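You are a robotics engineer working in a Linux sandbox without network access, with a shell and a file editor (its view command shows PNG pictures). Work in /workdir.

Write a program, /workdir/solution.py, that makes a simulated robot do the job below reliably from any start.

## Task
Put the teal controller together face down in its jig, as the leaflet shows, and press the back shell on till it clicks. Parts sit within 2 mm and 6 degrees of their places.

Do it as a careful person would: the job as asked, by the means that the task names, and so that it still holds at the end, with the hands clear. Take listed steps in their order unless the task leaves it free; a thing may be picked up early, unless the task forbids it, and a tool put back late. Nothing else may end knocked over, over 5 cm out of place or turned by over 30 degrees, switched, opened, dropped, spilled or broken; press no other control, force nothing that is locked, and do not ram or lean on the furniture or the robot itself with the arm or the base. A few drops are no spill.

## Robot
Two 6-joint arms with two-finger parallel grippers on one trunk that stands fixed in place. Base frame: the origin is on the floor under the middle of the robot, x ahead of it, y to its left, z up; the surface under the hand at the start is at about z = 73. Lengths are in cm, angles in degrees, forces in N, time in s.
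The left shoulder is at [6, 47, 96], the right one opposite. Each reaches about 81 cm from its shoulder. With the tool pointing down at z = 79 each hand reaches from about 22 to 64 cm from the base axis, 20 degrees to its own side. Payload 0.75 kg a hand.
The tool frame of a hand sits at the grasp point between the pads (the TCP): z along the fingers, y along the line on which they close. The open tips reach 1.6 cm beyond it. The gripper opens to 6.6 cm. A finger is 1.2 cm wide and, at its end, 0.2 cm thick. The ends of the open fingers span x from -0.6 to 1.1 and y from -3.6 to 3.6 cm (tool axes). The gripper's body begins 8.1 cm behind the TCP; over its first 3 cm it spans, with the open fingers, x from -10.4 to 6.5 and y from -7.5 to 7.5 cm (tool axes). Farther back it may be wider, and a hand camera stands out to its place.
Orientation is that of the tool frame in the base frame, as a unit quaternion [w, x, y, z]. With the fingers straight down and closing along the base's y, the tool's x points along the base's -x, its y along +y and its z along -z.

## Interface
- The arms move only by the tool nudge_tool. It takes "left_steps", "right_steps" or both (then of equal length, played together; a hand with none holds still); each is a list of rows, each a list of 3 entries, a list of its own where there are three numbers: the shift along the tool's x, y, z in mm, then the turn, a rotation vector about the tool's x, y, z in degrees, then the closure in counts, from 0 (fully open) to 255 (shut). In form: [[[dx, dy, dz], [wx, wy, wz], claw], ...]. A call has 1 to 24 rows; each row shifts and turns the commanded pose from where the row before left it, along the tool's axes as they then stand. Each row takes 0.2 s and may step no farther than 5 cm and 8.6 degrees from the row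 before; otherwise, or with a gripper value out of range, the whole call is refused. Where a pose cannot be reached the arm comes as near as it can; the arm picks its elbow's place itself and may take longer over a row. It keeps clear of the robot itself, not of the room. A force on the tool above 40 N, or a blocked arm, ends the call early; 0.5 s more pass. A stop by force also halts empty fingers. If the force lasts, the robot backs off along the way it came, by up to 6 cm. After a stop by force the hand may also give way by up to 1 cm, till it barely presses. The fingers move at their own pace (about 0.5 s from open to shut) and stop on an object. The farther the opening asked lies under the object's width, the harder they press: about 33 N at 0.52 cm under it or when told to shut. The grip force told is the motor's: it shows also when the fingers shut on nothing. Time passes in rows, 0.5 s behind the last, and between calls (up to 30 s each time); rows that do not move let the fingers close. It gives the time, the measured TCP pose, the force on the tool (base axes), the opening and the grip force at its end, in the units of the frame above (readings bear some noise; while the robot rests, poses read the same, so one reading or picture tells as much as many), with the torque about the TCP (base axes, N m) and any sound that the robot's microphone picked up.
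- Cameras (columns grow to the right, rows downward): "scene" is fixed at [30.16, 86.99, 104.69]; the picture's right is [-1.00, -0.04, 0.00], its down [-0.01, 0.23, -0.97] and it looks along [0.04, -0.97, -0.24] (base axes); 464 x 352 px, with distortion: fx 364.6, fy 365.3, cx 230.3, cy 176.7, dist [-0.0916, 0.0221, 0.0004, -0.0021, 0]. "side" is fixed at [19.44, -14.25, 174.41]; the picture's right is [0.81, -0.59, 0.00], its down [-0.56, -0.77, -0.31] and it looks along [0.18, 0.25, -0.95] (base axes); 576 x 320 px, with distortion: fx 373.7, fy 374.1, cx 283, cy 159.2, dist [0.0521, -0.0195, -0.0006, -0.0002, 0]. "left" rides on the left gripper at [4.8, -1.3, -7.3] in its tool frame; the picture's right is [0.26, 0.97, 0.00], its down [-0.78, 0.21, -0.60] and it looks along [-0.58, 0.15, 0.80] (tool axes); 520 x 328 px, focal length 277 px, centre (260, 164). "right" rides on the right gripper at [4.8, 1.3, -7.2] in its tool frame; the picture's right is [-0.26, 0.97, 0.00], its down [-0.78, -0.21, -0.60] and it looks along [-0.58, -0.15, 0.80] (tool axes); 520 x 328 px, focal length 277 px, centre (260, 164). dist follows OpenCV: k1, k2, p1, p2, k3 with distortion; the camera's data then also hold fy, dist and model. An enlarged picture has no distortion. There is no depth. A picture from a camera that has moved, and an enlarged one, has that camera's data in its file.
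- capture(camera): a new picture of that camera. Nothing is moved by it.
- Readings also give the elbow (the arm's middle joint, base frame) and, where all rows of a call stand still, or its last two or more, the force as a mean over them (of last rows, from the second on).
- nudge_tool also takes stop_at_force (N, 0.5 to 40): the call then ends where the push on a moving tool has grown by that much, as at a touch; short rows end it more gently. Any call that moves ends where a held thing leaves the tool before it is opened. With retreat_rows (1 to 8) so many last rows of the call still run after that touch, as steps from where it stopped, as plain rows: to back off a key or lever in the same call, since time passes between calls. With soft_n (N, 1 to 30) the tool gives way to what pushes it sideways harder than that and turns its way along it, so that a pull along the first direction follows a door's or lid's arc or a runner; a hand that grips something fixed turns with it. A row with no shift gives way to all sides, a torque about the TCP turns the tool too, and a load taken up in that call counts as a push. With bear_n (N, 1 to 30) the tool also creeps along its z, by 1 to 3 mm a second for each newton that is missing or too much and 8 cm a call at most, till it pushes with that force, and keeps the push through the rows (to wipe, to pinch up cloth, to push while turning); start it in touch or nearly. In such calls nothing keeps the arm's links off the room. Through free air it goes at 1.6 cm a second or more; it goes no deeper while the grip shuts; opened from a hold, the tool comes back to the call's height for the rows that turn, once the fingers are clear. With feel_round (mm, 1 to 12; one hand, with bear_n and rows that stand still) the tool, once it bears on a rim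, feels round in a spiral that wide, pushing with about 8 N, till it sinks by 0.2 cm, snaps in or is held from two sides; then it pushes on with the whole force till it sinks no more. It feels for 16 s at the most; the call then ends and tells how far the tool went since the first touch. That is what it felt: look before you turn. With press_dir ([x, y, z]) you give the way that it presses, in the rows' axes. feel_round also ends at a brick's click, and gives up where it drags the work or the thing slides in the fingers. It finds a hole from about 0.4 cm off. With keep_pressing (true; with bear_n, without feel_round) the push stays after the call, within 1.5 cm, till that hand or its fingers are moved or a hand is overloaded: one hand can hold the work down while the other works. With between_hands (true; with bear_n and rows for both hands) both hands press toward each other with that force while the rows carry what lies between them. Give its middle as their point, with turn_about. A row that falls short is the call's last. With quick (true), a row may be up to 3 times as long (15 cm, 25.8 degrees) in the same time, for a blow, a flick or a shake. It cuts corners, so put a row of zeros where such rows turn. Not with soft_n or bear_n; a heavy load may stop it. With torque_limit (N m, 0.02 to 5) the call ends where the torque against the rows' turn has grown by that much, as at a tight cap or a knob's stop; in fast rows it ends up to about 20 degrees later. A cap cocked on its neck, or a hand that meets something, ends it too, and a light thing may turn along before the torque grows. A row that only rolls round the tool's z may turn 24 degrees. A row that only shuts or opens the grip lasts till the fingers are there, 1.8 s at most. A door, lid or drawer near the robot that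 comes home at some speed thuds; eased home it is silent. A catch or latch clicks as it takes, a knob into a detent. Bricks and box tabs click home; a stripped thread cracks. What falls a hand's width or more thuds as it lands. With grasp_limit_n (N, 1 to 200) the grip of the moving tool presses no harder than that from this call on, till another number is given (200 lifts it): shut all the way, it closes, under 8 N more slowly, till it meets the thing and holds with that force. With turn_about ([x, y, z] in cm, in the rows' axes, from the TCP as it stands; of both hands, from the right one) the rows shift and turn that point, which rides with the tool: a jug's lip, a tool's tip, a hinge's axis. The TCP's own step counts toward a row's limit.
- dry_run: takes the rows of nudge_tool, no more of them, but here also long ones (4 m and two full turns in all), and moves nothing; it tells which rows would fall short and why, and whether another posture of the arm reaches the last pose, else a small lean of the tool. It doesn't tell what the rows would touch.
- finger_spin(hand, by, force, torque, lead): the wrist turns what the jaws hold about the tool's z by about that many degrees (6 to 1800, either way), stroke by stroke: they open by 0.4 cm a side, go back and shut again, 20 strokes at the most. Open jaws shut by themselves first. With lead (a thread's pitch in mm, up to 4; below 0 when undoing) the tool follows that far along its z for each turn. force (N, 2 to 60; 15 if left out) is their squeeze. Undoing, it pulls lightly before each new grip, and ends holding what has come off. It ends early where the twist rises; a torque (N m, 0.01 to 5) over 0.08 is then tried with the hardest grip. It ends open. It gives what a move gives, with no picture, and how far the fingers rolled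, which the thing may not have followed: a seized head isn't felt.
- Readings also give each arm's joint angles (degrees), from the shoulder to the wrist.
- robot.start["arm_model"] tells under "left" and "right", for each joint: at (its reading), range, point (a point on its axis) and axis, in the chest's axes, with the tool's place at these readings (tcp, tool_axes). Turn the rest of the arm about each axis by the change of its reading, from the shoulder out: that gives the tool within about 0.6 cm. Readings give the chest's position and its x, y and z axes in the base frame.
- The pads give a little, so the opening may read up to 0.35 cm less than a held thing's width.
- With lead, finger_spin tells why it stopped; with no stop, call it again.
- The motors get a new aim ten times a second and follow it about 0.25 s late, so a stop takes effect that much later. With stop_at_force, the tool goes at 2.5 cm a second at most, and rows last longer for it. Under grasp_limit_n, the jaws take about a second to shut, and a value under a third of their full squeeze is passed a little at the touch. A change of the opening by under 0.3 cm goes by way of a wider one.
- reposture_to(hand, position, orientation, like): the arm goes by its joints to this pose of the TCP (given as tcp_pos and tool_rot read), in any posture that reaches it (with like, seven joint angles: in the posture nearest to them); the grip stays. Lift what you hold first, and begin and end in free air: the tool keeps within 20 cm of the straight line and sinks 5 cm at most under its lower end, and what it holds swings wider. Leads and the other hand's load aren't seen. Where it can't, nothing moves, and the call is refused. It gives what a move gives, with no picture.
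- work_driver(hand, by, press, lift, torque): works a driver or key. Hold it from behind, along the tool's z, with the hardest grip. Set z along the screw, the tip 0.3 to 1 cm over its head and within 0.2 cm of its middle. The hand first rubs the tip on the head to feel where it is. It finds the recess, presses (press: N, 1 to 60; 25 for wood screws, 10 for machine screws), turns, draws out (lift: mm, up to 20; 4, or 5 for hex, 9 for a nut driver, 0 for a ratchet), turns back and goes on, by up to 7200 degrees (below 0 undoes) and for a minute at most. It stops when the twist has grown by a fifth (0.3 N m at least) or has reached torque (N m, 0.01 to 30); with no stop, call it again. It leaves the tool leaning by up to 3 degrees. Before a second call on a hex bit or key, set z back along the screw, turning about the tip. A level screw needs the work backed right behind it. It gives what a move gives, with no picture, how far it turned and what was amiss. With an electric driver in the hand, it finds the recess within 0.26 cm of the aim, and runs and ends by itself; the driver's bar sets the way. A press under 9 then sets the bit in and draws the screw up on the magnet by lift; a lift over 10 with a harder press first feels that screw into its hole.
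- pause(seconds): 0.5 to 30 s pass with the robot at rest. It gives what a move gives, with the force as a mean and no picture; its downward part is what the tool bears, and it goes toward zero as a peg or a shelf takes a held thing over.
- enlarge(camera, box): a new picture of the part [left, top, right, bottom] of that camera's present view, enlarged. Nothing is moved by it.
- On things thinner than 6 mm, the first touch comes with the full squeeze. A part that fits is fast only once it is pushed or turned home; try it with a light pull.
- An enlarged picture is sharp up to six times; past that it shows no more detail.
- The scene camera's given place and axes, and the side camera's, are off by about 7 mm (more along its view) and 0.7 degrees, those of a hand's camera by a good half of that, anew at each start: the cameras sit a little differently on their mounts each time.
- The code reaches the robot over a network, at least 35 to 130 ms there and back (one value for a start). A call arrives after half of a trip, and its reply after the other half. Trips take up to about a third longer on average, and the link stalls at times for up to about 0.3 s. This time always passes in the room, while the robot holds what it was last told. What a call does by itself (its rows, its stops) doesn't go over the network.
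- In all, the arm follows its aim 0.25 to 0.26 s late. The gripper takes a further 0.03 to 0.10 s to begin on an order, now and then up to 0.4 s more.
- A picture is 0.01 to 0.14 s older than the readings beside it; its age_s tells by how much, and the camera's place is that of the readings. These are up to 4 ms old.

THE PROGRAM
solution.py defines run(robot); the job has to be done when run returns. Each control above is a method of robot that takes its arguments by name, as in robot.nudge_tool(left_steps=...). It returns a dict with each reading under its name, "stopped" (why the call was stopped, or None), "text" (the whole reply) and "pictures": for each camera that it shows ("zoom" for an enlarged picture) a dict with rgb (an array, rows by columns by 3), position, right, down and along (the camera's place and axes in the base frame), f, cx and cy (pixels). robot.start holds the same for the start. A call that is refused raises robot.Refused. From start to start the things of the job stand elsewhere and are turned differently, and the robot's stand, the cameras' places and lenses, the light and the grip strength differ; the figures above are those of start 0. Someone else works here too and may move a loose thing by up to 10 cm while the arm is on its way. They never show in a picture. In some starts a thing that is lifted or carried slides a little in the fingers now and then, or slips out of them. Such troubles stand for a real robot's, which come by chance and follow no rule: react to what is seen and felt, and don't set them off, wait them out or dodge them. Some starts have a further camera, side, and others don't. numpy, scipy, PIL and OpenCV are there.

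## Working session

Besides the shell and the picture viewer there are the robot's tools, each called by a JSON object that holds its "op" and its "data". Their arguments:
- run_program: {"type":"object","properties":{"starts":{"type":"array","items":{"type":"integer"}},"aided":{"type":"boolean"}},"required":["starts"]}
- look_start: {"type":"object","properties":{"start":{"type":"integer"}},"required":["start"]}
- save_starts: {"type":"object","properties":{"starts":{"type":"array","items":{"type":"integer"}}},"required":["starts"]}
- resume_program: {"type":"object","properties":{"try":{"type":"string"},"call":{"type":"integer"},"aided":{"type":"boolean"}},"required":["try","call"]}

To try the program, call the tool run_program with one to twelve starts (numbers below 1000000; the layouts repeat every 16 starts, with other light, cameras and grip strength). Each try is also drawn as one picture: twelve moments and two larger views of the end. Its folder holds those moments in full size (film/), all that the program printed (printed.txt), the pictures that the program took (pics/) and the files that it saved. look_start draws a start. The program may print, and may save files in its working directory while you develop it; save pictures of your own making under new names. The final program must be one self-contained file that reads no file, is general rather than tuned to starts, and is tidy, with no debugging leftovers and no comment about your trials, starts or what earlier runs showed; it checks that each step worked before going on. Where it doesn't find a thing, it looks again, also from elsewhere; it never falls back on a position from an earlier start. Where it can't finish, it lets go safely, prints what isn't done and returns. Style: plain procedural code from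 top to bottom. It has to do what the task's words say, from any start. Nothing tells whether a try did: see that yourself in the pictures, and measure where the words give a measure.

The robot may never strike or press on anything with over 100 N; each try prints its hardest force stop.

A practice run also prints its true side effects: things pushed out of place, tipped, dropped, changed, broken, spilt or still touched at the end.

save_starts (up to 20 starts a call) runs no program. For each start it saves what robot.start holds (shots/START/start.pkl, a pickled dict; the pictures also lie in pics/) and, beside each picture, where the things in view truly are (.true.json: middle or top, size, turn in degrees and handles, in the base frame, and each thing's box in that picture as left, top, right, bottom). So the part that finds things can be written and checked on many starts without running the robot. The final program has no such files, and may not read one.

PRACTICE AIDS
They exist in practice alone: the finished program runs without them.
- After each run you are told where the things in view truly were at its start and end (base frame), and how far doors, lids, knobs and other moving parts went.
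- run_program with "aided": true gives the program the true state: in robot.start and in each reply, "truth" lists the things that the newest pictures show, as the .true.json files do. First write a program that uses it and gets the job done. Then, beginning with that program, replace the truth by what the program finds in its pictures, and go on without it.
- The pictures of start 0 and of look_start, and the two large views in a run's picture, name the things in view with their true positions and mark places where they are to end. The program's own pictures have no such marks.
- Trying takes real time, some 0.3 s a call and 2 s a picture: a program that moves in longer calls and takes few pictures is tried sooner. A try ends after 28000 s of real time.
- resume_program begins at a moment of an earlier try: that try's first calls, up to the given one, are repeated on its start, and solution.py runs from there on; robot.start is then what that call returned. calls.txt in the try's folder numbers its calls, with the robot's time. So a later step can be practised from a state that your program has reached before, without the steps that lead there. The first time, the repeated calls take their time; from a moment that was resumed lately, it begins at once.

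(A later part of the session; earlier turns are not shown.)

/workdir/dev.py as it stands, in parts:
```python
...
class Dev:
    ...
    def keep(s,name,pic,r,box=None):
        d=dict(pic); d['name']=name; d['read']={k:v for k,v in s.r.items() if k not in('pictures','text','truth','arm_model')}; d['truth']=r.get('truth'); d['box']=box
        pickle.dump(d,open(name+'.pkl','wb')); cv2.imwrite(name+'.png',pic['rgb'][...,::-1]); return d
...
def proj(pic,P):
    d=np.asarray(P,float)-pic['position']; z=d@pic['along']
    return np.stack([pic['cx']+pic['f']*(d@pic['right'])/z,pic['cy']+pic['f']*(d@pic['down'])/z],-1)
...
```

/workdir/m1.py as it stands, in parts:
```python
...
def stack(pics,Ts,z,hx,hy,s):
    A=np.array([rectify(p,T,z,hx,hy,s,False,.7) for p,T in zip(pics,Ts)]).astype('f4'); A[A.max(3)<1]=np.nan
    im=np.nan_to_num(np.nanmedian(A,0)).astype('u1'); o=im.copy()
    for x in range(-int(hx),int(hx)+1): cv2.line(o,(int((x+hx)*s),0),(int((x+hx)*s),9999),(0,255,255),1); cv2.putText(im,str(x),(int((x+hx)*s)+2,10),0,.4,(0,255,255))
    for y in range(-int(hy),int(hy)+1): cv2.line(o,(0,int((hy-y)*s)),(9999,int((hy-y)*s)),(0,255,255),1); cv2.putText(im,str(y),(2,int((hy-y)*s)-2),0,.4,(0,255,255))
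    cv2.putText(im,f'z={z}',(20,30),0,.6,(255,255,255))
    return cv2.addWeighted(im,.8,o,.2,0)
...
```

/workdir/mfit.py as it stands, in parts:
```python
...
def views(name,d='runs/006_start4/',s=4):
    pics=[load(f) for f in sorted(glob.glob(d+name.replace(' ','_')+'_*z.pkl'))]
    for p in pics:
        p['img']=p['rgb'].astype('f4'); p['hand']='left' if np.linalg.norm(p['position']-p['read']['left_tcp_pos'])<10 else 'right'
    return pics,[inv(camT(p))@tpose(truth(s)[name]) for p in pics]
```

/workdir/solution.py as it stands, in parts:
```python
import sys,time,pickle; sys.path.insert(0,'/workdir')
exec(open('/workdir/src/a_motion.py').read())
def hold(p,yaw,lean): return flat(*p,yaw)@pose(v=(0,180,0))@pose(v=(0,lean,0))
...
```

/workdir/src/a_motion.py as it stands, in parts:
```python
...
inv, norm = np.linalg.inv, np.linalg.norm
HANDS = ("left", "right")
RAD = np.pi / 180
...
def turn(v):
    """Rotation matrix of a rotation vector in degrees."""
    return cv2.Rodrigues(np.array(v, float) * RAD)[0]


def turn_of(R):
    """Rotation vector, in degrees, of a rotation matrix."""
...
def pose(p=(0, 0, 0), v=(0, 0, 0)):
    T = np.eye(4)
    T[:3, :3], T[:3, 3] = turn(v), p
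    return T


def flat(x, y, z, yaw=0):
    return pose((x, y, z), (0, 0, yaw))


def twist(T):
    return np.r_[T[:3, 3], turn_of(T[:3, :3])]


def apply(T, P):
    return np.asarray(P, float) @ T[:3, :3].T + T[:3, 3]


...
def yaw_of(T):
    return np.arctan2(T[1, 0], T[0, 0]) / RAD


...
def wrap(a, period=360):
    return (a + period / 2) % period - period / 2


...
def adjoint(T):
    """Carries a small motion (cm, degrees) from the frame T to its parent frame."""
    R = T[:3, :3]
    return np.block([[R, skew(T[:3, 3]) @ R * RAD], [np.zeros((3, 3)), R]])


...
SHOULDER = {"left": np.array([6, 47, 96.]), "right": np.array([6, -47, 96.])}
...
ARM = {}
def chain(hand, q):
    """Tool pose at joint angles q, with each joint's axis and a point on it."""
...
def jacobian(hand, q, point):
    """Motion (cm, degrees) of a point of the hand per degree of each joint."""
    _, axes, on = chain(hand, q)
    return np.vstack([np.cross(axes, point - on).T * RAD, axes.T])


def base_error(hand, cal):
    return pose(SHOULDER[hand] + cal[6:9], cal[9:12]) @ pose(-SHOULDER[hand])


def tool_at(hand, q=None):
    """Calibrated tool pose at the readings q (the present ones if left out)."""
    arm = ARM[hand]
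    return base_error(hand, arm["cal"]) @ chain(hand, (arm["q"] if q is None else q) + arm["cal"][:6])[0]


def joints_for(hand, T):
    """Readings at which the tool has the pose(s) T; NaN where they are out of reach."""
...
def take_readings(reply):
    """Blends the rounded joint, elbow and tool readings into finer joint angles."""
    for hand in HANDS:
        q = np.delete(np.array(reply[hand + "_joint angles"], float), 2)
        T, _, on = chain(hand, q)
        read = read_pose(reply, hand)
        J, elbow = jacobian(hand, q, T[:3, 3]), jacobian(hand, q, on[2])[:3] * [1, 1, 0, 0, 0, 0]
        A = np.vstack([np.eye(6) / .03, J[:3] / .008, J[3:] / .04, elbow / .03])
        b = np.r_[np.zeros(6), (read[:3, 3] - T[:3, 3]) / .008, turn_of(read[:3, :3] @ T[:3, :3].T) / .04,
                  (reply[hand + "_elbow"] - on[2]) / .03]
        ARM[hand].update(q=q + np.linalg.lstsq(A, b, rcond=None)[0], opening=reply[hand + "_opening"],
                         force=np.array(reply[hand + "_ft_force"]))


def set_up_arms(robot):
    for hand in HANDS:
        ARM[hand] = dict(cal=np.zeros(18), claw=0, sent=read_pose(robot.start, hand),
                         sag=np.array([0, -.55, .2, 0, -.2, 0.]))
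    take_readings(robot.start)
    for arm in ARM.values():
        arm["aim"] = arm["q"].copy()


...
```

```bash
cd /workdir && cat > src/b_models.py <<'E'

# ---------------------------------------------------------------- the things
# Each has its own frame: origin under its middle, z up, x toward the direction key's end.

MAT_TOP, TABLE_TOP = 73.6, 73.0
RINGS = {"purple": (-2.75, 0), "orange": (-5.25, 0), "white": (-4, 1.25), "yellow": (-4, -1.25)}
PINS = ((-1.6, .9), (1.6, .9))
CELLS = 50      # cells per cm in a thing's height map


def outline(a, b, r, steps=3, x=0, y=0):
    """A rectangle of half sides a and b, with its corners rounded in so many steps."""
    t = np.radians(np.arange(4)[:, None] * 90 + np.linspace(0, 90, steps + 1)).ravel()
    sx, sy = np.repeat([1, -1, -1, 1], steps + 1), np.repeat([1, 1, -1, -1], steps + 1)
    return np.c_[x + sx * (a - r) + r * np.cos(t), y + sy * (b - r) + r * np.sin(t)]


def box(x, y, a, b):
    return np.array([[x - a, y - b], [x + a, y - b], [x + a, y + b], [x - a, y + b]], float)


def circle(x, y, r, steps=32):
    t = np.arange(steps) * 2 * np.pi / steps
    return np.c_[x + r * np.cos(t), y + r * np.sin(t)]


def cross(x, a, b):
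    arm = np.array([[a, -b], [a, b], [b, b]])
    return np.vstack([arm @ turn([0, 0, 90 * k])[:2, :2].T for k in range(4)]) + [x, 0]


def at(points, z):
    return np.c_[points, np.full(len(points), z)]


def rim(points, z):
    return np.stack([at(points, z), at(np.roll(points, -1, 0), z)], 1)


def posts(points, z0, z1):
    return np.stack([at(points, z0), at(points, z1)], 1)


def model(solids, edges, paints, face, period=360, drums=()):
    """solids: (outline, bottom, top), later ones cut into earlier ones; edges: what shows as lines;
    paints: (colour, points that have it, points that don't); face: height of its main face;
    period: the turn that leaves it the same; drums: (radius, bottom, top) of round walls."""
    size = np.max([np.r_[abs(o).max(0), z1] for o, _, z1 in solids], 0)
    low, high = np.full((2, *((size[1::-1] + .1) * 2 * CELLS).astype(int)), -9, np.float32)
    for o, z0, z1 in solids:
        corners = [np.round(((o + size[:2] + .1) * CELLS - .5) * 16).astype(np.int32)]
        cv2.fillPoly(low, corners, z0, shift=4)
        cv2.fillPoly(high, corners, z1, shift=4)
    return dict(size=size, low=cv2.dilate(low, None), high=cv2.erode(high, None), edges=np.vstack(edges),
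                paints=paints, face=face, period=period, drums=drums)


def jig_model():
    plate, pads = outline(8.8, 4.6, .64), [box(0, 0, 1.2, 2.4), box(6.46, 0, .35, .8), box(-6.46, 0, .35, .8)]
    solids = [(plate, 0, .5)] + [(pad, 0, 1.0) for pad in pads]
    edges = [rim(plate, .5)] + [rim(pad, 1.0) for pad in pads]
    stands = [flat(s * 7.065, 0, 0, 90 - 90 * s) for s in (1, -1)]
    stands += [flat(x, s * 2.965, 0, 90 * s) for s in (1, -1) for x in (4.1, -4.1)]
    side = np.array([[0, .5], [0, 1.5], [.25, 1.85], [.81, 1.85], [.81, .5]])
    for T in stands:
        solids += [(apply(T, at(box(.4, 0, .4, .69), 0))[:, :2], 0, 1.5), (apply(T, at(box(.53, 0, .28, .69), 0))[:, :2], 0, 1.85)]
        a, b = (apply(T, np.insert(side, 1, y, 1)) for y in (.69, -.69))
        edges += [np.stack([a[:-1], a[1:]], 1), np.stack([b[:-1], b[1:]], 1), np.stack([a[1:4], b[1:4]], 1)]
    paints = [("dark", at(box(0, 0, .6, 1.5), 1), at(box(0, 0, 2.2, 1.5), .5)),
              ("white", np.array([apply(T, [.45, 0, 1.7]) for T in stands]),
               np.array([apply(T, [.45, y, .5]) for T in stands for y in (1.8, -1.8)]))]
    return model(solids, edges, paints, .8, 180)


def front_model():
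    outer, inner = outline(6.99, 2.9, 2.18), outline(6.8, 2.71, 1.99)
    block, hole = outline(1.5, 1.5, .34, x=4), cross(4, 1.29, .478)
    solids = [(outer, 0, 1.09), (inner, 0, .2), (block, 0, .7), (hole, -9, -9)]
    edges = [rim(outer, 1.09), rim(inner, 1.09), rim(block, .7), rim(hole, .7)]
    paints = [("teal", at(np.r_[box(0, -.5, .7, 1), box(4, 0, 1, 1), box(0, 0, 6, 1.5)], .4), at(outline(7.7, 3.6, 2.5), .5))]
    for colour, (x, y) in RINGS.items():
        solids += [(circle(x, y, .785), 0, .7), (circle(x, y, .582), -9, -9)]
        edges += [rim(circle(x, y, .785), .7), rim(circle(x, y, .582), .7)]
    for x, y in PINS:
        solids += [(circle(x, y, .45), 0, .8), (circle(x, y, .2), 0, 1.8)]
        edges += [rim(circle(x, y, .45, 12), .8)]
    for s in (1, -1):
        for x in (3.5, -3.5):
            solids += [(box(x, s * 2.58, 1, .09), 0, 1.37)]
            edges += [rim(box(x, s * 2.486, 1, 0), 1.37)[:1]]
        solids += [(box(s * 6.68, 0, .09, .6), 0, 1.37)]
        edges += [rim(box(s * 6.585, 0, 0, .6), 1.37)[1:2]]
    rings = np.vstack([circle(x, y, .68, 8) for x, y in RINGS.values()])
    return model(solids, edges, paints + [("teal", at(-rings, .7), at(rings, .7))], .9)


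def sheet_model():
    shape = outline(6, 2.2, 1.75)
    dots = np.array([[x + d * dx, d * dy] for x, d in ((-4, 1.25), (4, .9)) for dx, dy in ((1, 0), (-1, 0), (0, 1), (0, -1))])
    edges = [rim(shape, .15)] + [rim(circle(x, y, .295, 16), .15) for x, y in PINS]
    edges += [rim(circle(x, y, .218, 16), .4) for x, y in dots]
    paints = [("white", at(np.r_[box(0, -.5, .6, .8), box(0, 0, 2.5, 1.5)], .15), at(outline(6.8, 3, 2), 0))]
    return model([(shape, 0, .15)] + [(circle(x, y, .4), 0, .39) for x, y in dots], edges, paints, .2)


def board_model():
    shape = outline(6.3, 2.4, 1.86)
    solids, edges = [(shape, 0, .16)], [rim(shape, .16)]
    edges += [rim(circle(x, y, r, 16), .16) for x, y in PINS for r in (.3, .433)]
    edges += [rim(box(*chip), .24) for chip in ((0, -.8, .46, .46), (0, 1.2, .305, .205), (1.5, -1.3, .26, .21), (4.2, 1.7, .354, .155))]
    for x, a, b, gap, end in ((-4, 2.05, 1.545, .99, 1.71), (4.2, 1.54, .944, .79, 1.31)):
        for s in (1, -1):
            solids += [(box(x + s * (a - .09), 0, .09, .61), 0, .55)]
            edges += [rim(box(x + s * a, 0, 0, .61), .56)[1:2]]
            for t in (1, -1):
                solids += [(box(x + s * (gap + end) / 2, t * (b - .09), (end - gap) / 2, .09), 0, .55)]
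                edges += [rim(box(x + s * (gap + end) / 2, t * b, (end - gap) / 2, 0), .56)[:1]]
    paints = [("green", at(np.r_[box(0, 0, 4, .3), box(0, 0, .9, 1.9), box(0, 0, 2.5, 1.9)], .16), at(outline(7, 3.1, 2), 0))]
    return model(solids, edges, paints, .2)


def back_model():
    wall, lid = outline(7, 2.9, 2.2), outline(7, 2.9, 2.03, 8)
    paints = [("teal", at(np.r_[box(0, 0, 1, 1.5), box(0, 0, 3.5, 2), box(0, 0, 6, 1)], 1.7), at(outline(8, 3.9, 2.5), .9))]
    return model([(lid, 0, 1.55)], [rim(wall, 0), rim(lid, 1.55)], paints, 1.5, 180)


def battery_model():
    shape, band = outline(1.8, 1.3, .12), np.array([[1.12, -1.3], [1.12, 1.3]])
    edges = [rim(shape, .8), rim(shape, 0), rim(band, .8)[:1], posts(band, 0, .8)]
    paints = [("amber", at(np.r_[box(1.46, 0, 0, .3), box(1.46, 0, 0, .9)], .8), at(np.r_[box(-.3, 0, .8, .8), box(0, 0, .3, .3)], .8))]
    return model([(shape, 0, .8)], edges, paints, .8)


def motor_model():
    blocks = box(-.4, 0, .9, .7), box(.95, 0, .35, .7)
    edges = [e for b in blocks for e in (rim(b, 1), rim(b, 0), posts(b, 0, 1))]
    paints = [("amber", at(box(.95, 0, .08, .35), .9), at(box(-.4, 0, .4, .35), .9))]
    return model([(b, 0, 1) for b in blocks], edges, paints, 1.0)


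def key_model():
    disc, stem = circle(0, 0, 1.45, 48), cross(0, 1.2, .4)
    edges = [rim(disc, 1.2), rim(disc, 1.05), rim(stem, 0), posts(stem, 0, 1.05)]
    paints = [("dark", at(np.r_[circle(0, 0, .5, 4), circle(0, 0, 1, 8)], 1.1), at(circle(0, 0, 2.2, 12), .8))]
    return model([(disc, 1.05, 1.2), (stem, 0, 1.2)], edges, paints, 1.2, 90)


def button_model(colour):
    flange, stem = circle(0, 0, .7), circle(0, 0, .55)
    around = np.r_[at(circle(0, 0, 1.35, 10), .7), [[0, 0, -.6], [0, 0, 1.9]]][:10]
    paints = [(colour, np.r_[at(circle(0, 0, .3, 6), 1), at(circle(0, 0, .15, 3), .6)], around)]
    return model([(flange, 1.05, 1.2), (stem, 0, 1.2)], [rim(flange, 1.2), rim(flange, 1.05), rim(stem, 0)],
                 paints, 1.1, 0, [(.55, 0, 1.05)])


MODEL = {"jig": jig_model(), "front": front_model(), "board": board_model(), "sheet": sheet_model(),
         "back": back_model(), "battery": battery_model(), "motor": motor_model(),
         **{colour: button_model(colour) for colour in RINGS}, "key": key_model()}


def finger_section(z, opening, side):
    """The four corners of a finger's cross-section at z along the tool."""
    back, y = 1.6 - z, opening * .495 - .01
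    xs, ys = (-.145 - .346 * back, .843 + .202 * back), (y + .096 * back, y + .18 + .437 * back)
    return np.array([[xs[i], side * ys[j], z] for i, j in ((0, 0), (1, 0), (1, 1), (0, 1))])


def fingers_model(opening):
    """The outline of the two fingers, in the tool's frame."""
    edges = []
    for side in (1, -1):
        tip, root = finger_section(1.6, opening, side), finger_section(-2, opening, side)
        edges += [[tip[0], tip[1]], [tip[0], root[0]], [tip[2], root[2]]]
    return dict(edges=np.array(edges), drums=())
E
cat > src/c_vision.py <<'E'

# ---------------------------------------------------------------- seeing

WIDTH, HEIGHT = 520, 328
HUES = {"teal": (172, 20), "green": (130, 28), "orange": (21, 11), "yellow": (46, 11), "amber": (40, 14), "purple": (282, 35)}
COLOURS = list(HUES) + ["white", "dark"]


def nominal_mount(hand):
    s = -1 if hand == "left" else 1
    right, along = np.array([-.256 * s, .96668, 0]), np.array([-.5768, -.15275 * s, .80248])
    M = pose((4.835, 1.279 * s, -7.259))
    M[:3, :3] = np.c_[right, np.cross(along, right), along]
    return M


def mount(hand):
    return nominal_mount(hand) @ pose(ARM[hand]["cal"][12:15], ARM[hand]["cal"][15:])


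def camera(view):
    return tool_at(view["hand"], view["q"]) @ mount(view["hand"])


def pixels(view, C):
    """Picture positions of points in the camera's frame."""
    return view["centre"] + view["f"] * C[..., :2] / np.maximum(C[..., 2:], .5)


def wide_view(hand):
    return dict(hand=hand, f=ARM[hand]["focal"], centre=np.array([WIDTH, HEIGHT]) / 2, q=ARM[hand]["q"])


def unhidden(view):
    """Mask of the picture's parts that the fingers leave free."""
    mask = np.ones((HEIGHT, WIDTH), np.uint8)
    to_camera = inv(mount(view["hand"]))
    for side in (1, -1):
        finger = np.vstack([finger_section(z, view["opening"], side) for z in (1.6, -5.5)])
        y = view["opening"] / 2
        root = [[x, side * (y + dy), z] for x, z in ((2.25, -3.6), (3.1, -5.9), (-2, -5.9)) for dy in (.5, 4)]
        for solid in (finger, root):
            hull = cv2.convexHull(np.clip(pixels(view, apply(to_camera, solid)), -2e4, 2e4).astype(np.int32))
            cv2.fillConvexPoly(mask, hull, 0)
    margin = int(3 + view["f"] * .004)
    return cv2.erode(mask, np.ones((2 * margin + 1,) * 2), borderValue=0)


def snap(robot, hand, points=None, margin=12):
    """A picture of the hand's camera, enlarged around the given points of the room if there are any."""
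    arm = ARM[hand]
    zoom = 1
    if points is not None:
        wide = wide_view(hand)
        u = np.clip(pixels(wide, apply(inv(camera(wide)), points)), 0, (WIDTH, HEIGHT))
        zoom = np.clip(min((WIDTH, HEIGHT) / (np.ptp(u, axis=0) + 2 * margin)), 1, 6)
        half = np.array([WIDTH, HEIGHT]) / zoom / 2
        middle = np.clip((u.min(0) + u.max(0)) / 2, half, (WIDTH, HEIGHT) - half)
    if zoom > 1.1:
        picture = robot.enlarge(camera=hand, box=[round(v) for v in np.r_[middle - half, middle + half]])["pictures"]["zoom"]
    else:
        picture = robot.capture(camera=hand)["pictures"][hand]
    # The picture's own place is a fresher reading of the joints, but lies a steady bit off the tool's.
    T = pose(picture["position"])
    T[:3, :3] = np.c_[picture["right"], picture["down"], picture["along"]]
    T = T @ inv(nominal_mount(hand))
    if arm["fresh"]:
        arm["shifts"].append(T[:3, 3] - chain(hand, arm["q"])[0][:3, 3])
    T[:3, 3] -= np.median(arm["shifts"], 0)
    arm["q"], arm["fresh"] = joints_for(hand, base_error(hand, arm["cal"]) @ T) + arm["cal"][:6], False
    view = dict(hand=hand, q=arm["q"].copy(), opening=arm["opening"], f=picture["f"],
                centre=np.array([picture["cx"], picture["cy"]]), image=np.array(picture["rgb"], np.float32))
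    view["free"] = unhidden(view)
    return view


def blocked(m, P, eye):
    """Which of the points P the thing m hides from the eye, both in its own frame."""
    ray = (eye - P) / norm(eye - P, axis=1)[:, None] + 1e-9
    ends = np.stack([(m["size"] * [-1, -1, 0] - P) / ray, (m["size"] - P) / ray])
    near, far = np.maximum(ends.min(0).max(1), .05), ends.max(0).min(1)
    hit = np.flatnonzero(far > near)
    t = near[hit, None] + np.minimum(far - near, 5)[hit, None] * np.linspace(0, 1, 50)
    Q = P[hit, None] + ray[hit, None] * t[..., None]
    j, i = np.moveaxis(((Q[..., :2] + m["size"][:2] + .1) * CELLS).astype(int), -1, 0)
    out = np.zeros(len(P), bool)
    out[hit] = ((Q[..., 2] < m["high"][i, j] - .01) & (Q[..., 2] > m["low"][i, j] + .01)).any(1)
    return out


def edge_points(m, eye, step):
    """Points on the edges that show from the eye, and the edges' directions, in the thing's frame."""
    edges = m["edges"]
    for r, z0, z1 in m["drums"]:
        a = np.arctan2(eye[1], eye[0]) + np.array([1, -1]) * np.arccos(min(1, r / (norm(eye[:2]) + 1e-9)))
        edges = np.r_[edges, posts(r * np.c_[np.cos(a), np.sin(a)], z0, z1)]
    span = edges[:, 1] - edges[:, 0]
    length = norm(span, axis=1)
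    way = span / (length[:, None] + 1e-9)
    along = np.arange(step / 2, length.sum(), step)
    k = np.searchsorted(length.cumsum(), along)
    P, way = edges[k, 1] - way[k] * (length.cumsum()[k] - along)[:, None], way[k]
    ray = (eye - P) / norm(eye - P, axis=1)[:, None]
    shows = abs((ray * way).sum(1)) < .97
    if "size" in m:
        shows &= ~blocked(m, P, eye)
    return P[shows], way[shows]


def in_sight(view, C, covers):
    """Which points of the camera's frame are in the picture and hidden neither by fingers nor by covers."""
    u = np.clip(pixels(view, C), 0, (WIDTH - 1, HEIGHT - 1)).astype(int)
    good = (view["free"][u[:, 1], u[:, 0]] > 0) & (C[:, 2] > 1)
    for name, T in covers:
        good &= ~blocked(MODEL[name], apply(inv(T), C), inv(T)[:3, 3])
    return good


def edges_across(image, u, normal, reach):
    """Offsets and strengths (0 to 1) of the sharp edges met along each normal."""
    steps = np.arange(-reach - 4, reach + 5)
    line = 0
    for aside in (-1.5, 0, 1.5):
        q = (u[:, None] + normal[:, None] * steps[:, None] + aside * normal[:, None, ::-1] * [1, -1] - .5).astype(np.float32)
        line = line + cv2.remap(image, q[..., 0], q[..., 1], cv2.INTER_LINEAR, borderMode=cv2.BORDER_REPLICATE) / 3
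    slope, drift = (line[:, 5:-3] - line[:, 3:-5]) / 2, (line[:, 8:] - line[:, :-8]) / 8
    size = norm(slope, axis=2)
    sharp = (norm(slope - drift, axis=2) / ((line[:, 5:-3] + line[:, 3:-5]).mean(2) / 2 + 20))[:, 1:-1]
    before, here, after = size[:, :-2], size[:, 1:-1], size[:, 2:]
    peak = (here >= before) & (here > after)
    fine = .5 * (before - after) / np.minimum(before - 2 * here + after, -1e-6)
    return steps[5:-5] + peak * fine, peak * sharp ** 2 / (sharp ** 2 + .05 ** 2)


def fit(view, m, T0, slack, doubt, covers=()):
    """Lays the model's edges on the picture's, beginning at the pose T0 in the camera's frame.

    slack: how far T0 may be off (cm, degrees, own axes); doubt: the same in the picture (cm).
    Returns the pose, the share of its edges that were seen, the share in sight and the fit's information.
    """
    T, scale = T0, view["f"] / norm(T0[:3, 3])
    prior = 1 / np.array(slack, float) ** 2
    widths = np.geomspace(max(1.5, min(doubt * scale, 14)), 1, 5)
    for n, width in enumerate(np.r_[np.repeat(widths, 2), 1]):
        if n % 4 == 0:
            P, way = edge_points(m, inv(T)[:3, 3], max(3.5 / scale, norm(np.diff(m["edges"], axis=1), axis=2).sum() / 700))
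            good = in_sight(view, apply(T, P), covers)
            if good.sum() < 12:
                return T0, 0, 0, np.zeros((6, 6))
            P, way = P[good], way[good]
        C = apply(T, P)
        u = pixels(view, C)
        normal = (pixels(view, apply(T, P + way * .01)) - u)[:, ::-1] * [1, -1]
        normal /= norm(normal, axis=1)[:, None] + 1e-9
        offsets, strengths = edges_across(view["image"], u, normal, int(3 * width) + 3)
        pull = strengths * np.exp(-.5 * (offsets / width) ** 2)
        total = pull.sum(1)
        weight = total / (total + .15)
        row = (np.c_[normal, -(normal * C[:, :2]).sum(1) / C[:, 2]] * view["f"] / C[:, 2:]) @ T[:3, :3]
        J = np.c_[row, np.cross(P, row) * RAD]
        JW = J.T * weight / (width ** 2 * max(1, len(P) / 150))
        gradient = JW @ ((pull * offsets).sum(1) / (total + 1e-9)) - prior * twist(inv(T0) @ T)
        step = np.linalg.solve(JW @ J + np.diag(prior), gradient)
        T = T @ pose(step[:3], step[3:])
    return T, weight.mean(), good.mean(), JW @ J


def colour_maps(image):
    """How much each pixel has of each of COLOURS."""
    hue, saturation, _ = cv2.split(cv2.cvtColor(np.maximum(image, 0) + 4, cv2.COLOR_RGB2HSV))
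    strong = np.clip((saturation - .14) / .24, 0, 1)
    maps = [strong * np.exp(-(wrap(hue - middle) / width) ** 2) for middle, width in HUES.values()]
    return maps + [np.log(image.min(2) + 12) / .6, -np.log(image.max(2) + 12) / .6]


def paint_score(m, mean_of):
    """How well the colours suit the model; mean_of(colour, points) averages a colour map."""
    return sum(np.clip(mean_of(colour, inside) - mean_of(colour, outside), -.5, .8) / .8
               for colour, inside, outside in m["paints"]) / len(m["paints"])


def paint_match(view, m, T, covers=()):
    def mean_of(colour, P):
        C = apply(T, P)
        good = in_sight(view, C, covers)
        u = np.clip(pixels(view, C[good] if good.any() else C), 0, (WIDTH - 1, HEIGHT - 1)).astype(int)
        return view["colours"][COLOURS.index(colour)][u[:, 1], u[:, 0]].mean()

    if "colours" not in view:
        view["colours"] = colour_maps(cv2.GaussianBlur(view["image"], (0, 0), 1))
    return paint_score(m, mean_of)


def plan_maps(views, level, corner, cells, cell):
    """Edge maps (eight directions) and colour maps of the views as seen from above, on the plane z = level."""
    total, weights = np.zeros((8 + len(COLOURS), cells[1], cells[0]), np.float32), 0
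    fine = 3
    for view in views:
        cam = camera(view)
        X, Y = np.meshgrid(*[corner[k] + (np.arange(cells[k] * fine) + .5) * cell / fine for k in (0, 1)])
        C = apply(inv(cam), np.dstack([X, Y, X * 0 + level]))
        u = (pixels(view, C) - .5).astype(np.float32)
        free = cv2.remap(view["free"], u, None, cv2.INTER_NEAREST) * (C[..., 2] > 1).astype(np.float32)
        if not free.any():
            continue
        far = norm(C, axis=2)
        blur = .4 * view["f"] * cell / fine / far[free > 0].min()
        top = cv2.remap(cv2.GaussianBlur(view["image"], (0, 0), max(blur, .5)), u, None, cv2.INTER_LINEAR, borderMode=cv2.BORDER_REPLICATE)
        sharp = cv2.GaussianBlur(top, (0, 0), .7) - .8 * cv2.GaussianBlur(top, (0, 0), 3)
        gx, gy = (cv2.Sobel(sharp, -1, *d) / (8 * (top.mean(2, keepdims=True) + 20)) for d in ((1, 0), (0, 1)))
        xx, yy, xy = (gx * gx).sum(2), (gy * gy).sum(2), (gx * gy).sum(2)
        maps = []
        for a in np.arange(8) * np.pi / 4:
            energy = np.maximum((xx - yy) * np.cos(a) + 2 * xy * np.sin(a) - .4 * (xx + yy), 0).astype(np.float32)
            maps.append(cv2.dilate(energy / (energy + .025 ** 2) * free, None))
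        weight = cv2.resize(free * ((cam[2, 3] - level) / far).astype(np.float32) ** 10, cells, interpolation=cv2.INTER_AREA)
        total += [cv2.resize(M, cells, interpolation=cv2.INTER_AREA) * weight for M in maps + colour_maps(top)]
        weights = weights + weight
    seen = np.broadcast_to(weights > 0, total.shape[1:])
    total /= weights + np.float32(1e-12)
    for k, M in enumerate(total):
        if k < 8:
            M[:] = cv2.GaussianBlur(M, (0, 0), .7) - cv2.GaussianBlur(M, (0, 0), 5)
        elif seen.any():
            M[~seen] = np.median(M[seen])
    return total * np.float32([2] * 8 + [1] * len(COLOURS))[:, None, None]


def scan(views, m, guesses, reach, cell, taken=(), keep=3, maps=None):
    """Slides each guessed pose by up to reach (x, y) over the views. Returns the best (score, pose) pairs.

    taken: (name, pose) of things on whose ground it isn't looked for; maps: a store for plan_maps.
    """
    middle = guesses[0][:2, 3]
    level = round(guesses[0][2, 3] + m["face"], 1)
    steps = np.ceil(np.array(reach) / cell).astype(int)
    border = int((norm(m["size"]) + 3) / cell) if maps is None else int(13 / cell)
    corner = middle - (steps + border + .5) * cell
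    maps = {} if maps is None else maps
    if (level, cell) not in maps:
        maps[level, cell] = plan_maps(views, level, corner, tuple(2 * (steps + border) + 1), cell)
    M = maps[level, cell]
    eye = camera(views[0])[:3, 3] if len(views) == 1 and max(reach) < 15 else np.r_[middle, 400]

    def on_plane(Q):
        return (eye + (Q - eye) * (level - eye[2]) / (Q[:, 2:] - eye[2]))[:, :2]

    def mean_over(channels, Q):
        first = np.clip(((on_plane(Q) - corner) / cell).astype(int) - steps, 0, 2 * border)
        return sum(M[k, i:i + 2 * steps[1] + 1, j:j + 2 * steps[0] + 1] for k, (j, i) in zip(channels, first)) / len(Q)

    shifts = np.dstack(np.meshgrid(*[np.arange(-s, s + 1) * cell for s in steps]))
    best, which = np.full(shifts.shape[:2], -9.), np.zeros(shifts.shape[:2], int)
    for n, T in enumerate(guesses):
        P, way = edge_points(m, apply(inv(T), eye), max(cell * .7, norm(np.diff(m["edges"], axis=1), axis=2).sum() / 220))
        d = on_plane(apply(T, P + way * .01)) - on_plane(apply(T, P))
        score = mean_over(np.round(np.arctan2(d[:, 0], -d[:, 1]) / np.pi * 8).astype(int) % 8, apply(T, P))
        score = .65 * score + .35 * paint_score(m, lambda c, Q: mean_over([8 + COLOURS.index(c)] * len(Q), apply(T, Q)))
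        which[score > best], best = n, np.maximum(score, best)
    for name, T in taken:
        local = apply(inv(T), np.dstack([middle + shifts, np.full(best.shape, T[2, 3])]))
        best[(abs(local[..., :2]) < MODEL[name]["size"][:2] + .3).all(2)] = -9
    found = []
    for _ in range(keep):
        i, j = np.unravel_index(best.argmax(), best.shape)
        if best[i, j] > 0:
            found.append((best[i, j], pose((*shifts[i, j], 0)) @ guesses[which[i, j]]))
        best[norm(shifts - shifts[i, j], axis=2) < m["size"][1]] = -9
    return found


# ---------------------------------------------------------------- calibration
# Per arm: six joint offsets, the shoulder's offset and the camera's offset on its mount.

CAL_SPREAD = np.array([2.5] * 6 + [.5, .5, 1, .6, .6, .6] + [.3] * 3 + [.6] * 3)
SIGHTINGS = []      # (hand, joint readings, spot or None for the fingers, pose in the camera's frame, information)
SPOTS = []          # [pose, height it rests at] of things while they lay still


def note_sighting(view, spot, T, information):
    floor = np.diag(np.array([.02, .02, .03, .12, .12, .08]) ** 2)
    SIGHTINGS.append((view["hand"], view["q"], spot, T, inv(inv(information + np.eye(6) * 1e-6) + floor)))


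def calibrate(rounds=2):
    """Finds the offsets that make all sightings agree, with the things lying level at their heights."""
    first = {hand: 18 * k for k, hand in enumerate(HANDS)}
    for n in range(rounds):
        A, b = np.zeros((36 + 6 * len(SPOTS),) * 2), np.zeros(36 + 6 * len(SPOTS))
        terms = [(first[hand] + np.arange(18), np.eye(18), -ARM[hand]["cal"], np.diag(CAL_SPREAD ** -2.)) for hand in HANDS]
        for k, (T, height) in enumerate(SPOTS):
            level = turn_of(T[:3, :3].T @ turn([0, 0, yaw_of(T)]))
            terms.append((36 + 6 * k + np.arange(6), np.eye(6), np.r_[0, 0, height - T[2, 3], level], np.diag([1e-4, 1e-4, 400, 40, 40, 1e-4])))
        for hand, q, spot, T, information in SIGHTINGS:
            cal, J = ARM[hand]["cal"], np.zeros((6, 24))
            J[:, 12:18] = adjoint(inv(T))
            if spot is None:
                miss, spot = twist(inv(mount(hand) @ T)), 0
            else:
                tool = chain(hand, q + cal[:6])[0]
                seen = tool @ mount(hand) @ T
                J[:, :6] = np.kron(np.eye(2), seen[:3, :3].T) @ jacobian(hand, q + cal[:6], seen[:3, 3])
                J[:, 6:12], J[:, 18:] = adjoint(inv(seen) @ pose(SHOULDER[hand])), -np.eye(6)
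                miss = twist(inv(base_error(hand, cal) @ seen) @ SPOTS[spot][0])
            outlier = miss @ information @ miss / (25 * 30 ** max(0, rounds - n - 2))
            columns = np.r_[first[hand] + np.arange(18), 36 + 6 * spot + np.arange(6)][:len(b) - 18]
            terms.append((columns, J[:, :len(columns)], miss, information / (1 + outlier)))
        for columns, J, miss, information in terms:
            A[np.ix_(columns, columns)] += J.T @ information @ J
            b[columns] += J.T @ information @ miss
        step = np.linalg.solve(A, b)
        for hand in HANDS:
            ARM[hand]["cal"] = ARM[hand]["cal"] + step[first[hand]:first[hand] + 18]
        for spot, x in zip(SPOTS, step[36:].reshape(-1, 6)):
            spot[0] = spot[0] @ pose(x[:3], x[3:])
E
python3 - <<'E'
import re
s=open('/workdir/src/a_motion.py').read()
s=s.replace("""force=np.array(reply[hand + "_ft_force"]))""","""force=np.array(reply[hand + "_ft_force"]), fresh=True)""")
s=s.replace("""sag=np.array([0, -.55, .2, 0, -.2, 0.]))""","""sag=np.array([0, -.55, .2, 0, -.2, 0.]), shifts=[], focal=robot.start["pictures"][hand]["f"])""")
open('/workdir/src/a_motion.py','w').write(s)
E
```

```text
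(no output)
```

```bash
cd /workdir; ls; ls src runs; cat src/a_motion.py
```

```text
__pycache__
cal1.py
cal2.py
cal2x.py
dev.py
lay.py
m1.py
m2.py
m3.py
m4.py
m5.py
m6.py
m7.py
mfit.py
mont.py
pics
plot.py
runs
shots
solution.py
src
start0
tools.py
v
runs:
002_start0
003_start0
004_start0
005_start0
006_start4
007_start4
008_start21
008_start4
009_start21
009_start37
009_start4
009_start53
010_start37
010_start4
010_start53
011_start4
011_start53
012_start4
013_start4
013_start53

src:
a_motion.py
b_models.py
c_vision.py
import itertools

import cv2
import numpy as np

inv, norm = np.linalg.inv, np.linalg.norm
HANDS = ("left", "right")
RAD = np.pi / 180


# ---------------------------------------------------------------- geometry

def turn(v):
    """Rotation matrix of a rotation vector in degrees."""
    return cv2.Rodrigues(np.array(v, float) * RAD)[0]


def turn_of(R):
    """Rotation vector, in degrees, of a rotation matrix."""
    s = np.array([R[2, 1] - R[1, 2], R[0, 2] - R[2, 0], R[1, 0] - R[0, 1]]) / 2
    c = (np.trace(R) - 1) / 2
    if c < -0.99:
        return cv2.Rodrigues(np.ascontiguousarray(R))[0].ravel() / RAD
    return s * np.arctan2(norm(s), c) / (norm(s) + 1e-15) / RAD


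def pose(p=(0, 0, 0), v=(0, 0, 0)):
    T = np.eye(4)
    T[:3, :3], T[:3, 3] = turn(v), p
    return T


def flat(x, y, z, yaw=0):
    return pose((x, y, z), (0, 0, yaw))


def twist(T):
    return np.r_[T[:3, 3], turn_of(T[:3, :3])]


def apply(T, P):
    return np.asarray(P, float) @ T[:3, :3].T + T[:3, 3]


def raised(T, dz):
    return pose((0, 0, dz)) @ T


def yaw_of(T):
    return np.arctan2(T[1, 0], T[0, 0]) / RAD


def tilt_of(T):
    return np.arccos(np.clip(T[2, 2], -1, 1)) / RAD


def wrap(a, period=360):
    return (a + period / 2) % period - period / 2


def skew(v):
    return np.array([[0, -v[2], v[1]], [v[2], 0, -v[0]], [-v[1], v[0], 0]])


def adjoint(T):
    """Carries a small motion (cm, degrees) from the frame T to its parent frame."""
    R = T[:3, :3]
    return np.block([[R, skew(T[:3, 3]) @ R * RAD], [np.zeros((3, 3)), R]])


# ---------------------------------------------------------------- the arms

SHOULDER = {"left": np.array([6, 47, 96.]), "right": np.array([6, -47, 96.])}
SIGN = {"left": np.array([-1, 1, 1, -1, 1, -1.]), "right": np.ones(6)}
LOW = np.array([-120, -80, 12, -120, 12, -170.])
HIGH = np.array([120, 67, 172, 120, 122, 170.])
UPPER_ARM, FOREARM, HAND = np.array([5.955, 0, 30]), 30.0, 19.975
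TOOL_AXES = np.array([[0, 0, 1.], [0, 1, 0], [-1, 0, 0]])
FULL_OPEN = 6.6
DRAG = np.array([.11, .82, .27, .2, .2, .12])      # how far a sliding joint trails its command
JUMP = np.array([.09, .12, .17, .14, .14, .18])    # scatter of where a joint comes to rest

ARM = {}


def chain(hand, q):
    """Tool pose at joint angles q, with each joint's axis and a point on it."""
    a = SIGN[hand] * q
    R0 = turn([0, 0, a[0]])
    R1 = R0 @ turn([0, a[1], 0])
    R2 = R1 @ turn([0, a[2] - 90, 0])
    R3 = R2 @ turn([a[3], 0, 0])
    R4 = R3 @ turn([0, a[4], 0])
    R5 = R4 @ turn([a[5], 0, 0])
    elbow = SHOULDER[hand] + R1 @ UPPER_ARM
    wrist = elbow + R2[:, 0] * FOREARM
    T = np.eye(4)
    T[:3, :3], T[:3, 3] = R5 @ TOOL_AXES, wrist + R5[:, 0] * HAND
    axes = np.array([R0[:, 2], R1[:, 1], R2[:, 1], R3[:, 0], R4[:, 1], R5[:, 0]]) * SIGN[hand][:, None]
    return T, axes, np.array([SHOULDER[hand]] * 2 + [elbow] + [wrist] * 3)


def jacobian(hand, q, point):
    """Motion (cm, degrees) of a point of the hand per degree of each joint."""
    _, axes, on = chain(hand, q)
    return np.vstack([np.cross(axes, point - on).T * RAD, axes.T])


def base_error(hand, cal):
    return pose(SHOULDER[hand] + cal[6:9], cal[9:12]) @ pose(-SHOULDER[hand])


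def tool_at(hand, q=None):
    """Calibrated tool pose at the readings q (the present ones if left out)."""
    arm = ARM[hand]
    return base_error(hand, arm["cal"]) @ chain(hand, (arm["q"] if q is None else q) + arm["cal"][:6])[0]


def joints_for(hand, T):
    """Readings at which the tool has the pose(s) T; NaN where they are out of reach."""
    cal = ARM[hand]["cal"]
    T = inv(base_error(hand, cal)) @ T
    w = T[..., :3, 3] - HAND * T[..., :3, 2] - SHOULDER[hand]
    d, upper = norm(w, axis=-1), norm(UPPER_ARM)
    swing, rise = np.arctan2(w[..., 1], w[..., 0]), np.arcsin(w[..., 2] / d)
    with np.errstate(invalid="ignore"):
        up = np.arccos((upper ** 2 + d ** 2 - FOREARM ** 2) / (2 * upper * d))
        dip = np.arccos((FOREARM ** 2 + d ** 2 - upper ** 2) / (2 * FOREARM * d)) - rise
    q2 = np.pi / 2 - rise - up - np.arctan2(UPPER_ARM[0], UPPER_ARM[2])
    cs, ss, cd, sd = np.cos(swing), np.sin(swing), np.cos(dip), np.sin(dip)
    fore = np.stack([np.stack(r, -1) for r in ((cd * cs, cd * ss, -sd), (-ss, cs, 0 * cs), (sd * cs, sd * ss, cd))], -2)
    M = fore @ T[..., :3, :3] @ TOOL_AXES.T
    q = np.stack([swing, q2, np.pi / 2 - q2 + dip, np.arctan2(M[..., 1, 0], -M[..., 2, 0]),
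                  np.arccos(np.clip(M[..., 0, 0], -1, 1)), np.arctan2(M[..., 0, 1], M[..., 0, 2])], -1)
    return SIGN[hand] * q / RAD - cal[:6]


def read_pose(reply, hand):
    w, *v = reply[hand + "_tool_rot"]
    return pose(reply[hand + "_tcp_pos"], np.array(v) / norm(v) * 2 * np.arctan2(norm(v), w) / RAD)


def take_readings(reply):
    """Blends the rounded joint, elbow and tool readings into finer joint angles."""
    for hand in HANDS:
        q = np.delete(np.array(reply[hand + "_joint angles"], float), 2)
        T, _, on = chain(hand, q)
        read = read_pose(reply, hand)
        J, elbow = jacobian(hand, q, T[:3, 3]), jacobian(hand, q, on[2])[:3] * [1, 1, 0, 0, 0, 0]
        A = np.vstack([np.eye(6) / .03, J[:3] / .008, J[3:] / .04, elbow / .03])
        b = np.r_[np.zeros(6), (read[:3, 3] - T[:3, 3]) / .008, turn_of(read[:3, :3] @ T[:3, :3].T) / .04,
                  (reply[hand + "_elbow"] - on[2]) / .03]
        ARM[hand].update(q=q + np.linalg.lstsq(A, b, rcond=None)[0], opening=reply[hand + "_opening"],
                         force=np.array(reply[hand + "_ft_force"]), fresh=True)


def set_up_arms(robot):
    for hand in HANDS:
        ARM[hand] = dict(cal=np.zeros(18), claw=0, sent=read_pose(robot.start, hand),
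                         sag=np.array([0, -.55, .2, 0, -.2, 0.]), shifts=[], focal=robot.start["pictures"][hand]["f"])
    take_readings(robot.start)
    for arm in ARM.values():
        arm["aim"] = arm["q"].copy()


def send(robot, hand, aims, claw=None, **options):
    """Commands a row of joint aims. Returns the reply of the last call."""
    arm = ARM[hand]
    arm["claw"] = arm["claw"] if claw is None else claw
    for first in range(0, len(aims), 24):
        rows = []
        for aim in aims[first:first + 24]:
            T = chain(hand, aim)[0]
            step = twist(inv(arm["sent"]) @ T)
            rows.append([(step[:3] * 10).tolist(), step[3:].tolist(), int(arm["claw"])])
            arm["sent"], arm["aim"] = T, np.array(aim)
        reply = robot.nudge_tool(**{hand + "_steps": rows}, **options)
        take_readings(reply)
        if reply["stopped"]:
            arm["sent"], arm["aim"] = read_pose(reply, hand), arm["q"].copy()
            break
    return reply


def spaced(hand, aims, pace):
    """Fills a path of joint aims up so that no row is longer than pace (cm)."""
    out, last = [], ARM[hand]["aim"]
    for aim in aims:
        span = aim - last
        step = abs(jacobian(hand, last + span / 2, chain(hand, last + span / 2)[0][:3, 3]) @ span)
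        count = int(max(norm(step[:3]) / pace, norm(step[3:]) / 7, abs(span).max() / 7)) + 1
        out += [last + span * k / count for k in range(1, count + 1)]
        last = aim
    return out


def slide(robot, hand, change, pace=3.0, **options):
    """Moves the joints by change; those with no change are left stuck in their friction."""
    arm = ARM[hand]
    before, way = arm["q"].copy(), np.sign(change)
    taut = before + arm["sag"] + way * DRAG
    path = [taut, taut + change] if abs(change).max() > 1.2 else [taut + change]
    reply = send(robot, hand, spaced(hand, path, pace), **options)
    moved = (arm["q"] - before) * way
    seen = arm["aim"] - arm["q"] - way * DRAG
    slid = (moved > .1) & (not reply["stopped"])
    arm["sag"] = np.where(slid, arm["sag"] + .4 * np.clip(seen - arm["sag"], -.6, .6), arm["sag"] + way * .06)
    return reply


def settle(robot, hand, target, within, point=(0, 0, 0), along=None, tries=12):
    """Brings a point of the tool to where it lies in the pose target.

    within: the tolerances sideways and in height (cm), in tilt and in yaw (degrees).
    along: sideways errors are reckoned from the line through the target in this direction.
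    """
    arm = ARM[hand]
    W = np.diag(1 / np.array(within)[[0, 0, 1, 2, 2, 3]])
    if along is not None:
        W[:2, 2] = -along[:2] / along[2] / within[0]
    for attempt in range(tries + 1):
        T = tool_at(hand)
        miss = W @ np.r_[apply(target, point) - apply(T, point), turn_of(target[:3, :3] @ T[:3, :3].T)]
        worst = max(norm(miss[:2]), abs(miss[2]), norm(miss[3:5]), abs(miss[5]))
        if worst < 1 or attempt == tries:
            return worst < 1, attempt
        J = W @ jacobian(hand, arm["q"] + arm["cal"][:6], apply(inv(base_error(hand, arm["cal"])) @ T, point))
        best = (np.inf, None)
        for used in itertools.product((0, 1), repeat=6):
            if any(used):
                A = J * used
                change = np.linalg.solve(A.T @ A + np.eye(6) * .02, A.T @ miss)
                cost = ((miss - A @ change) ** 2).sum() + ((A * JUMP) ** 2).sum() * .5 + change @ change * .02
                best = min(best, (cost, change), key=lambda b: b[0])
        slide(robot, hand, best[1])
```

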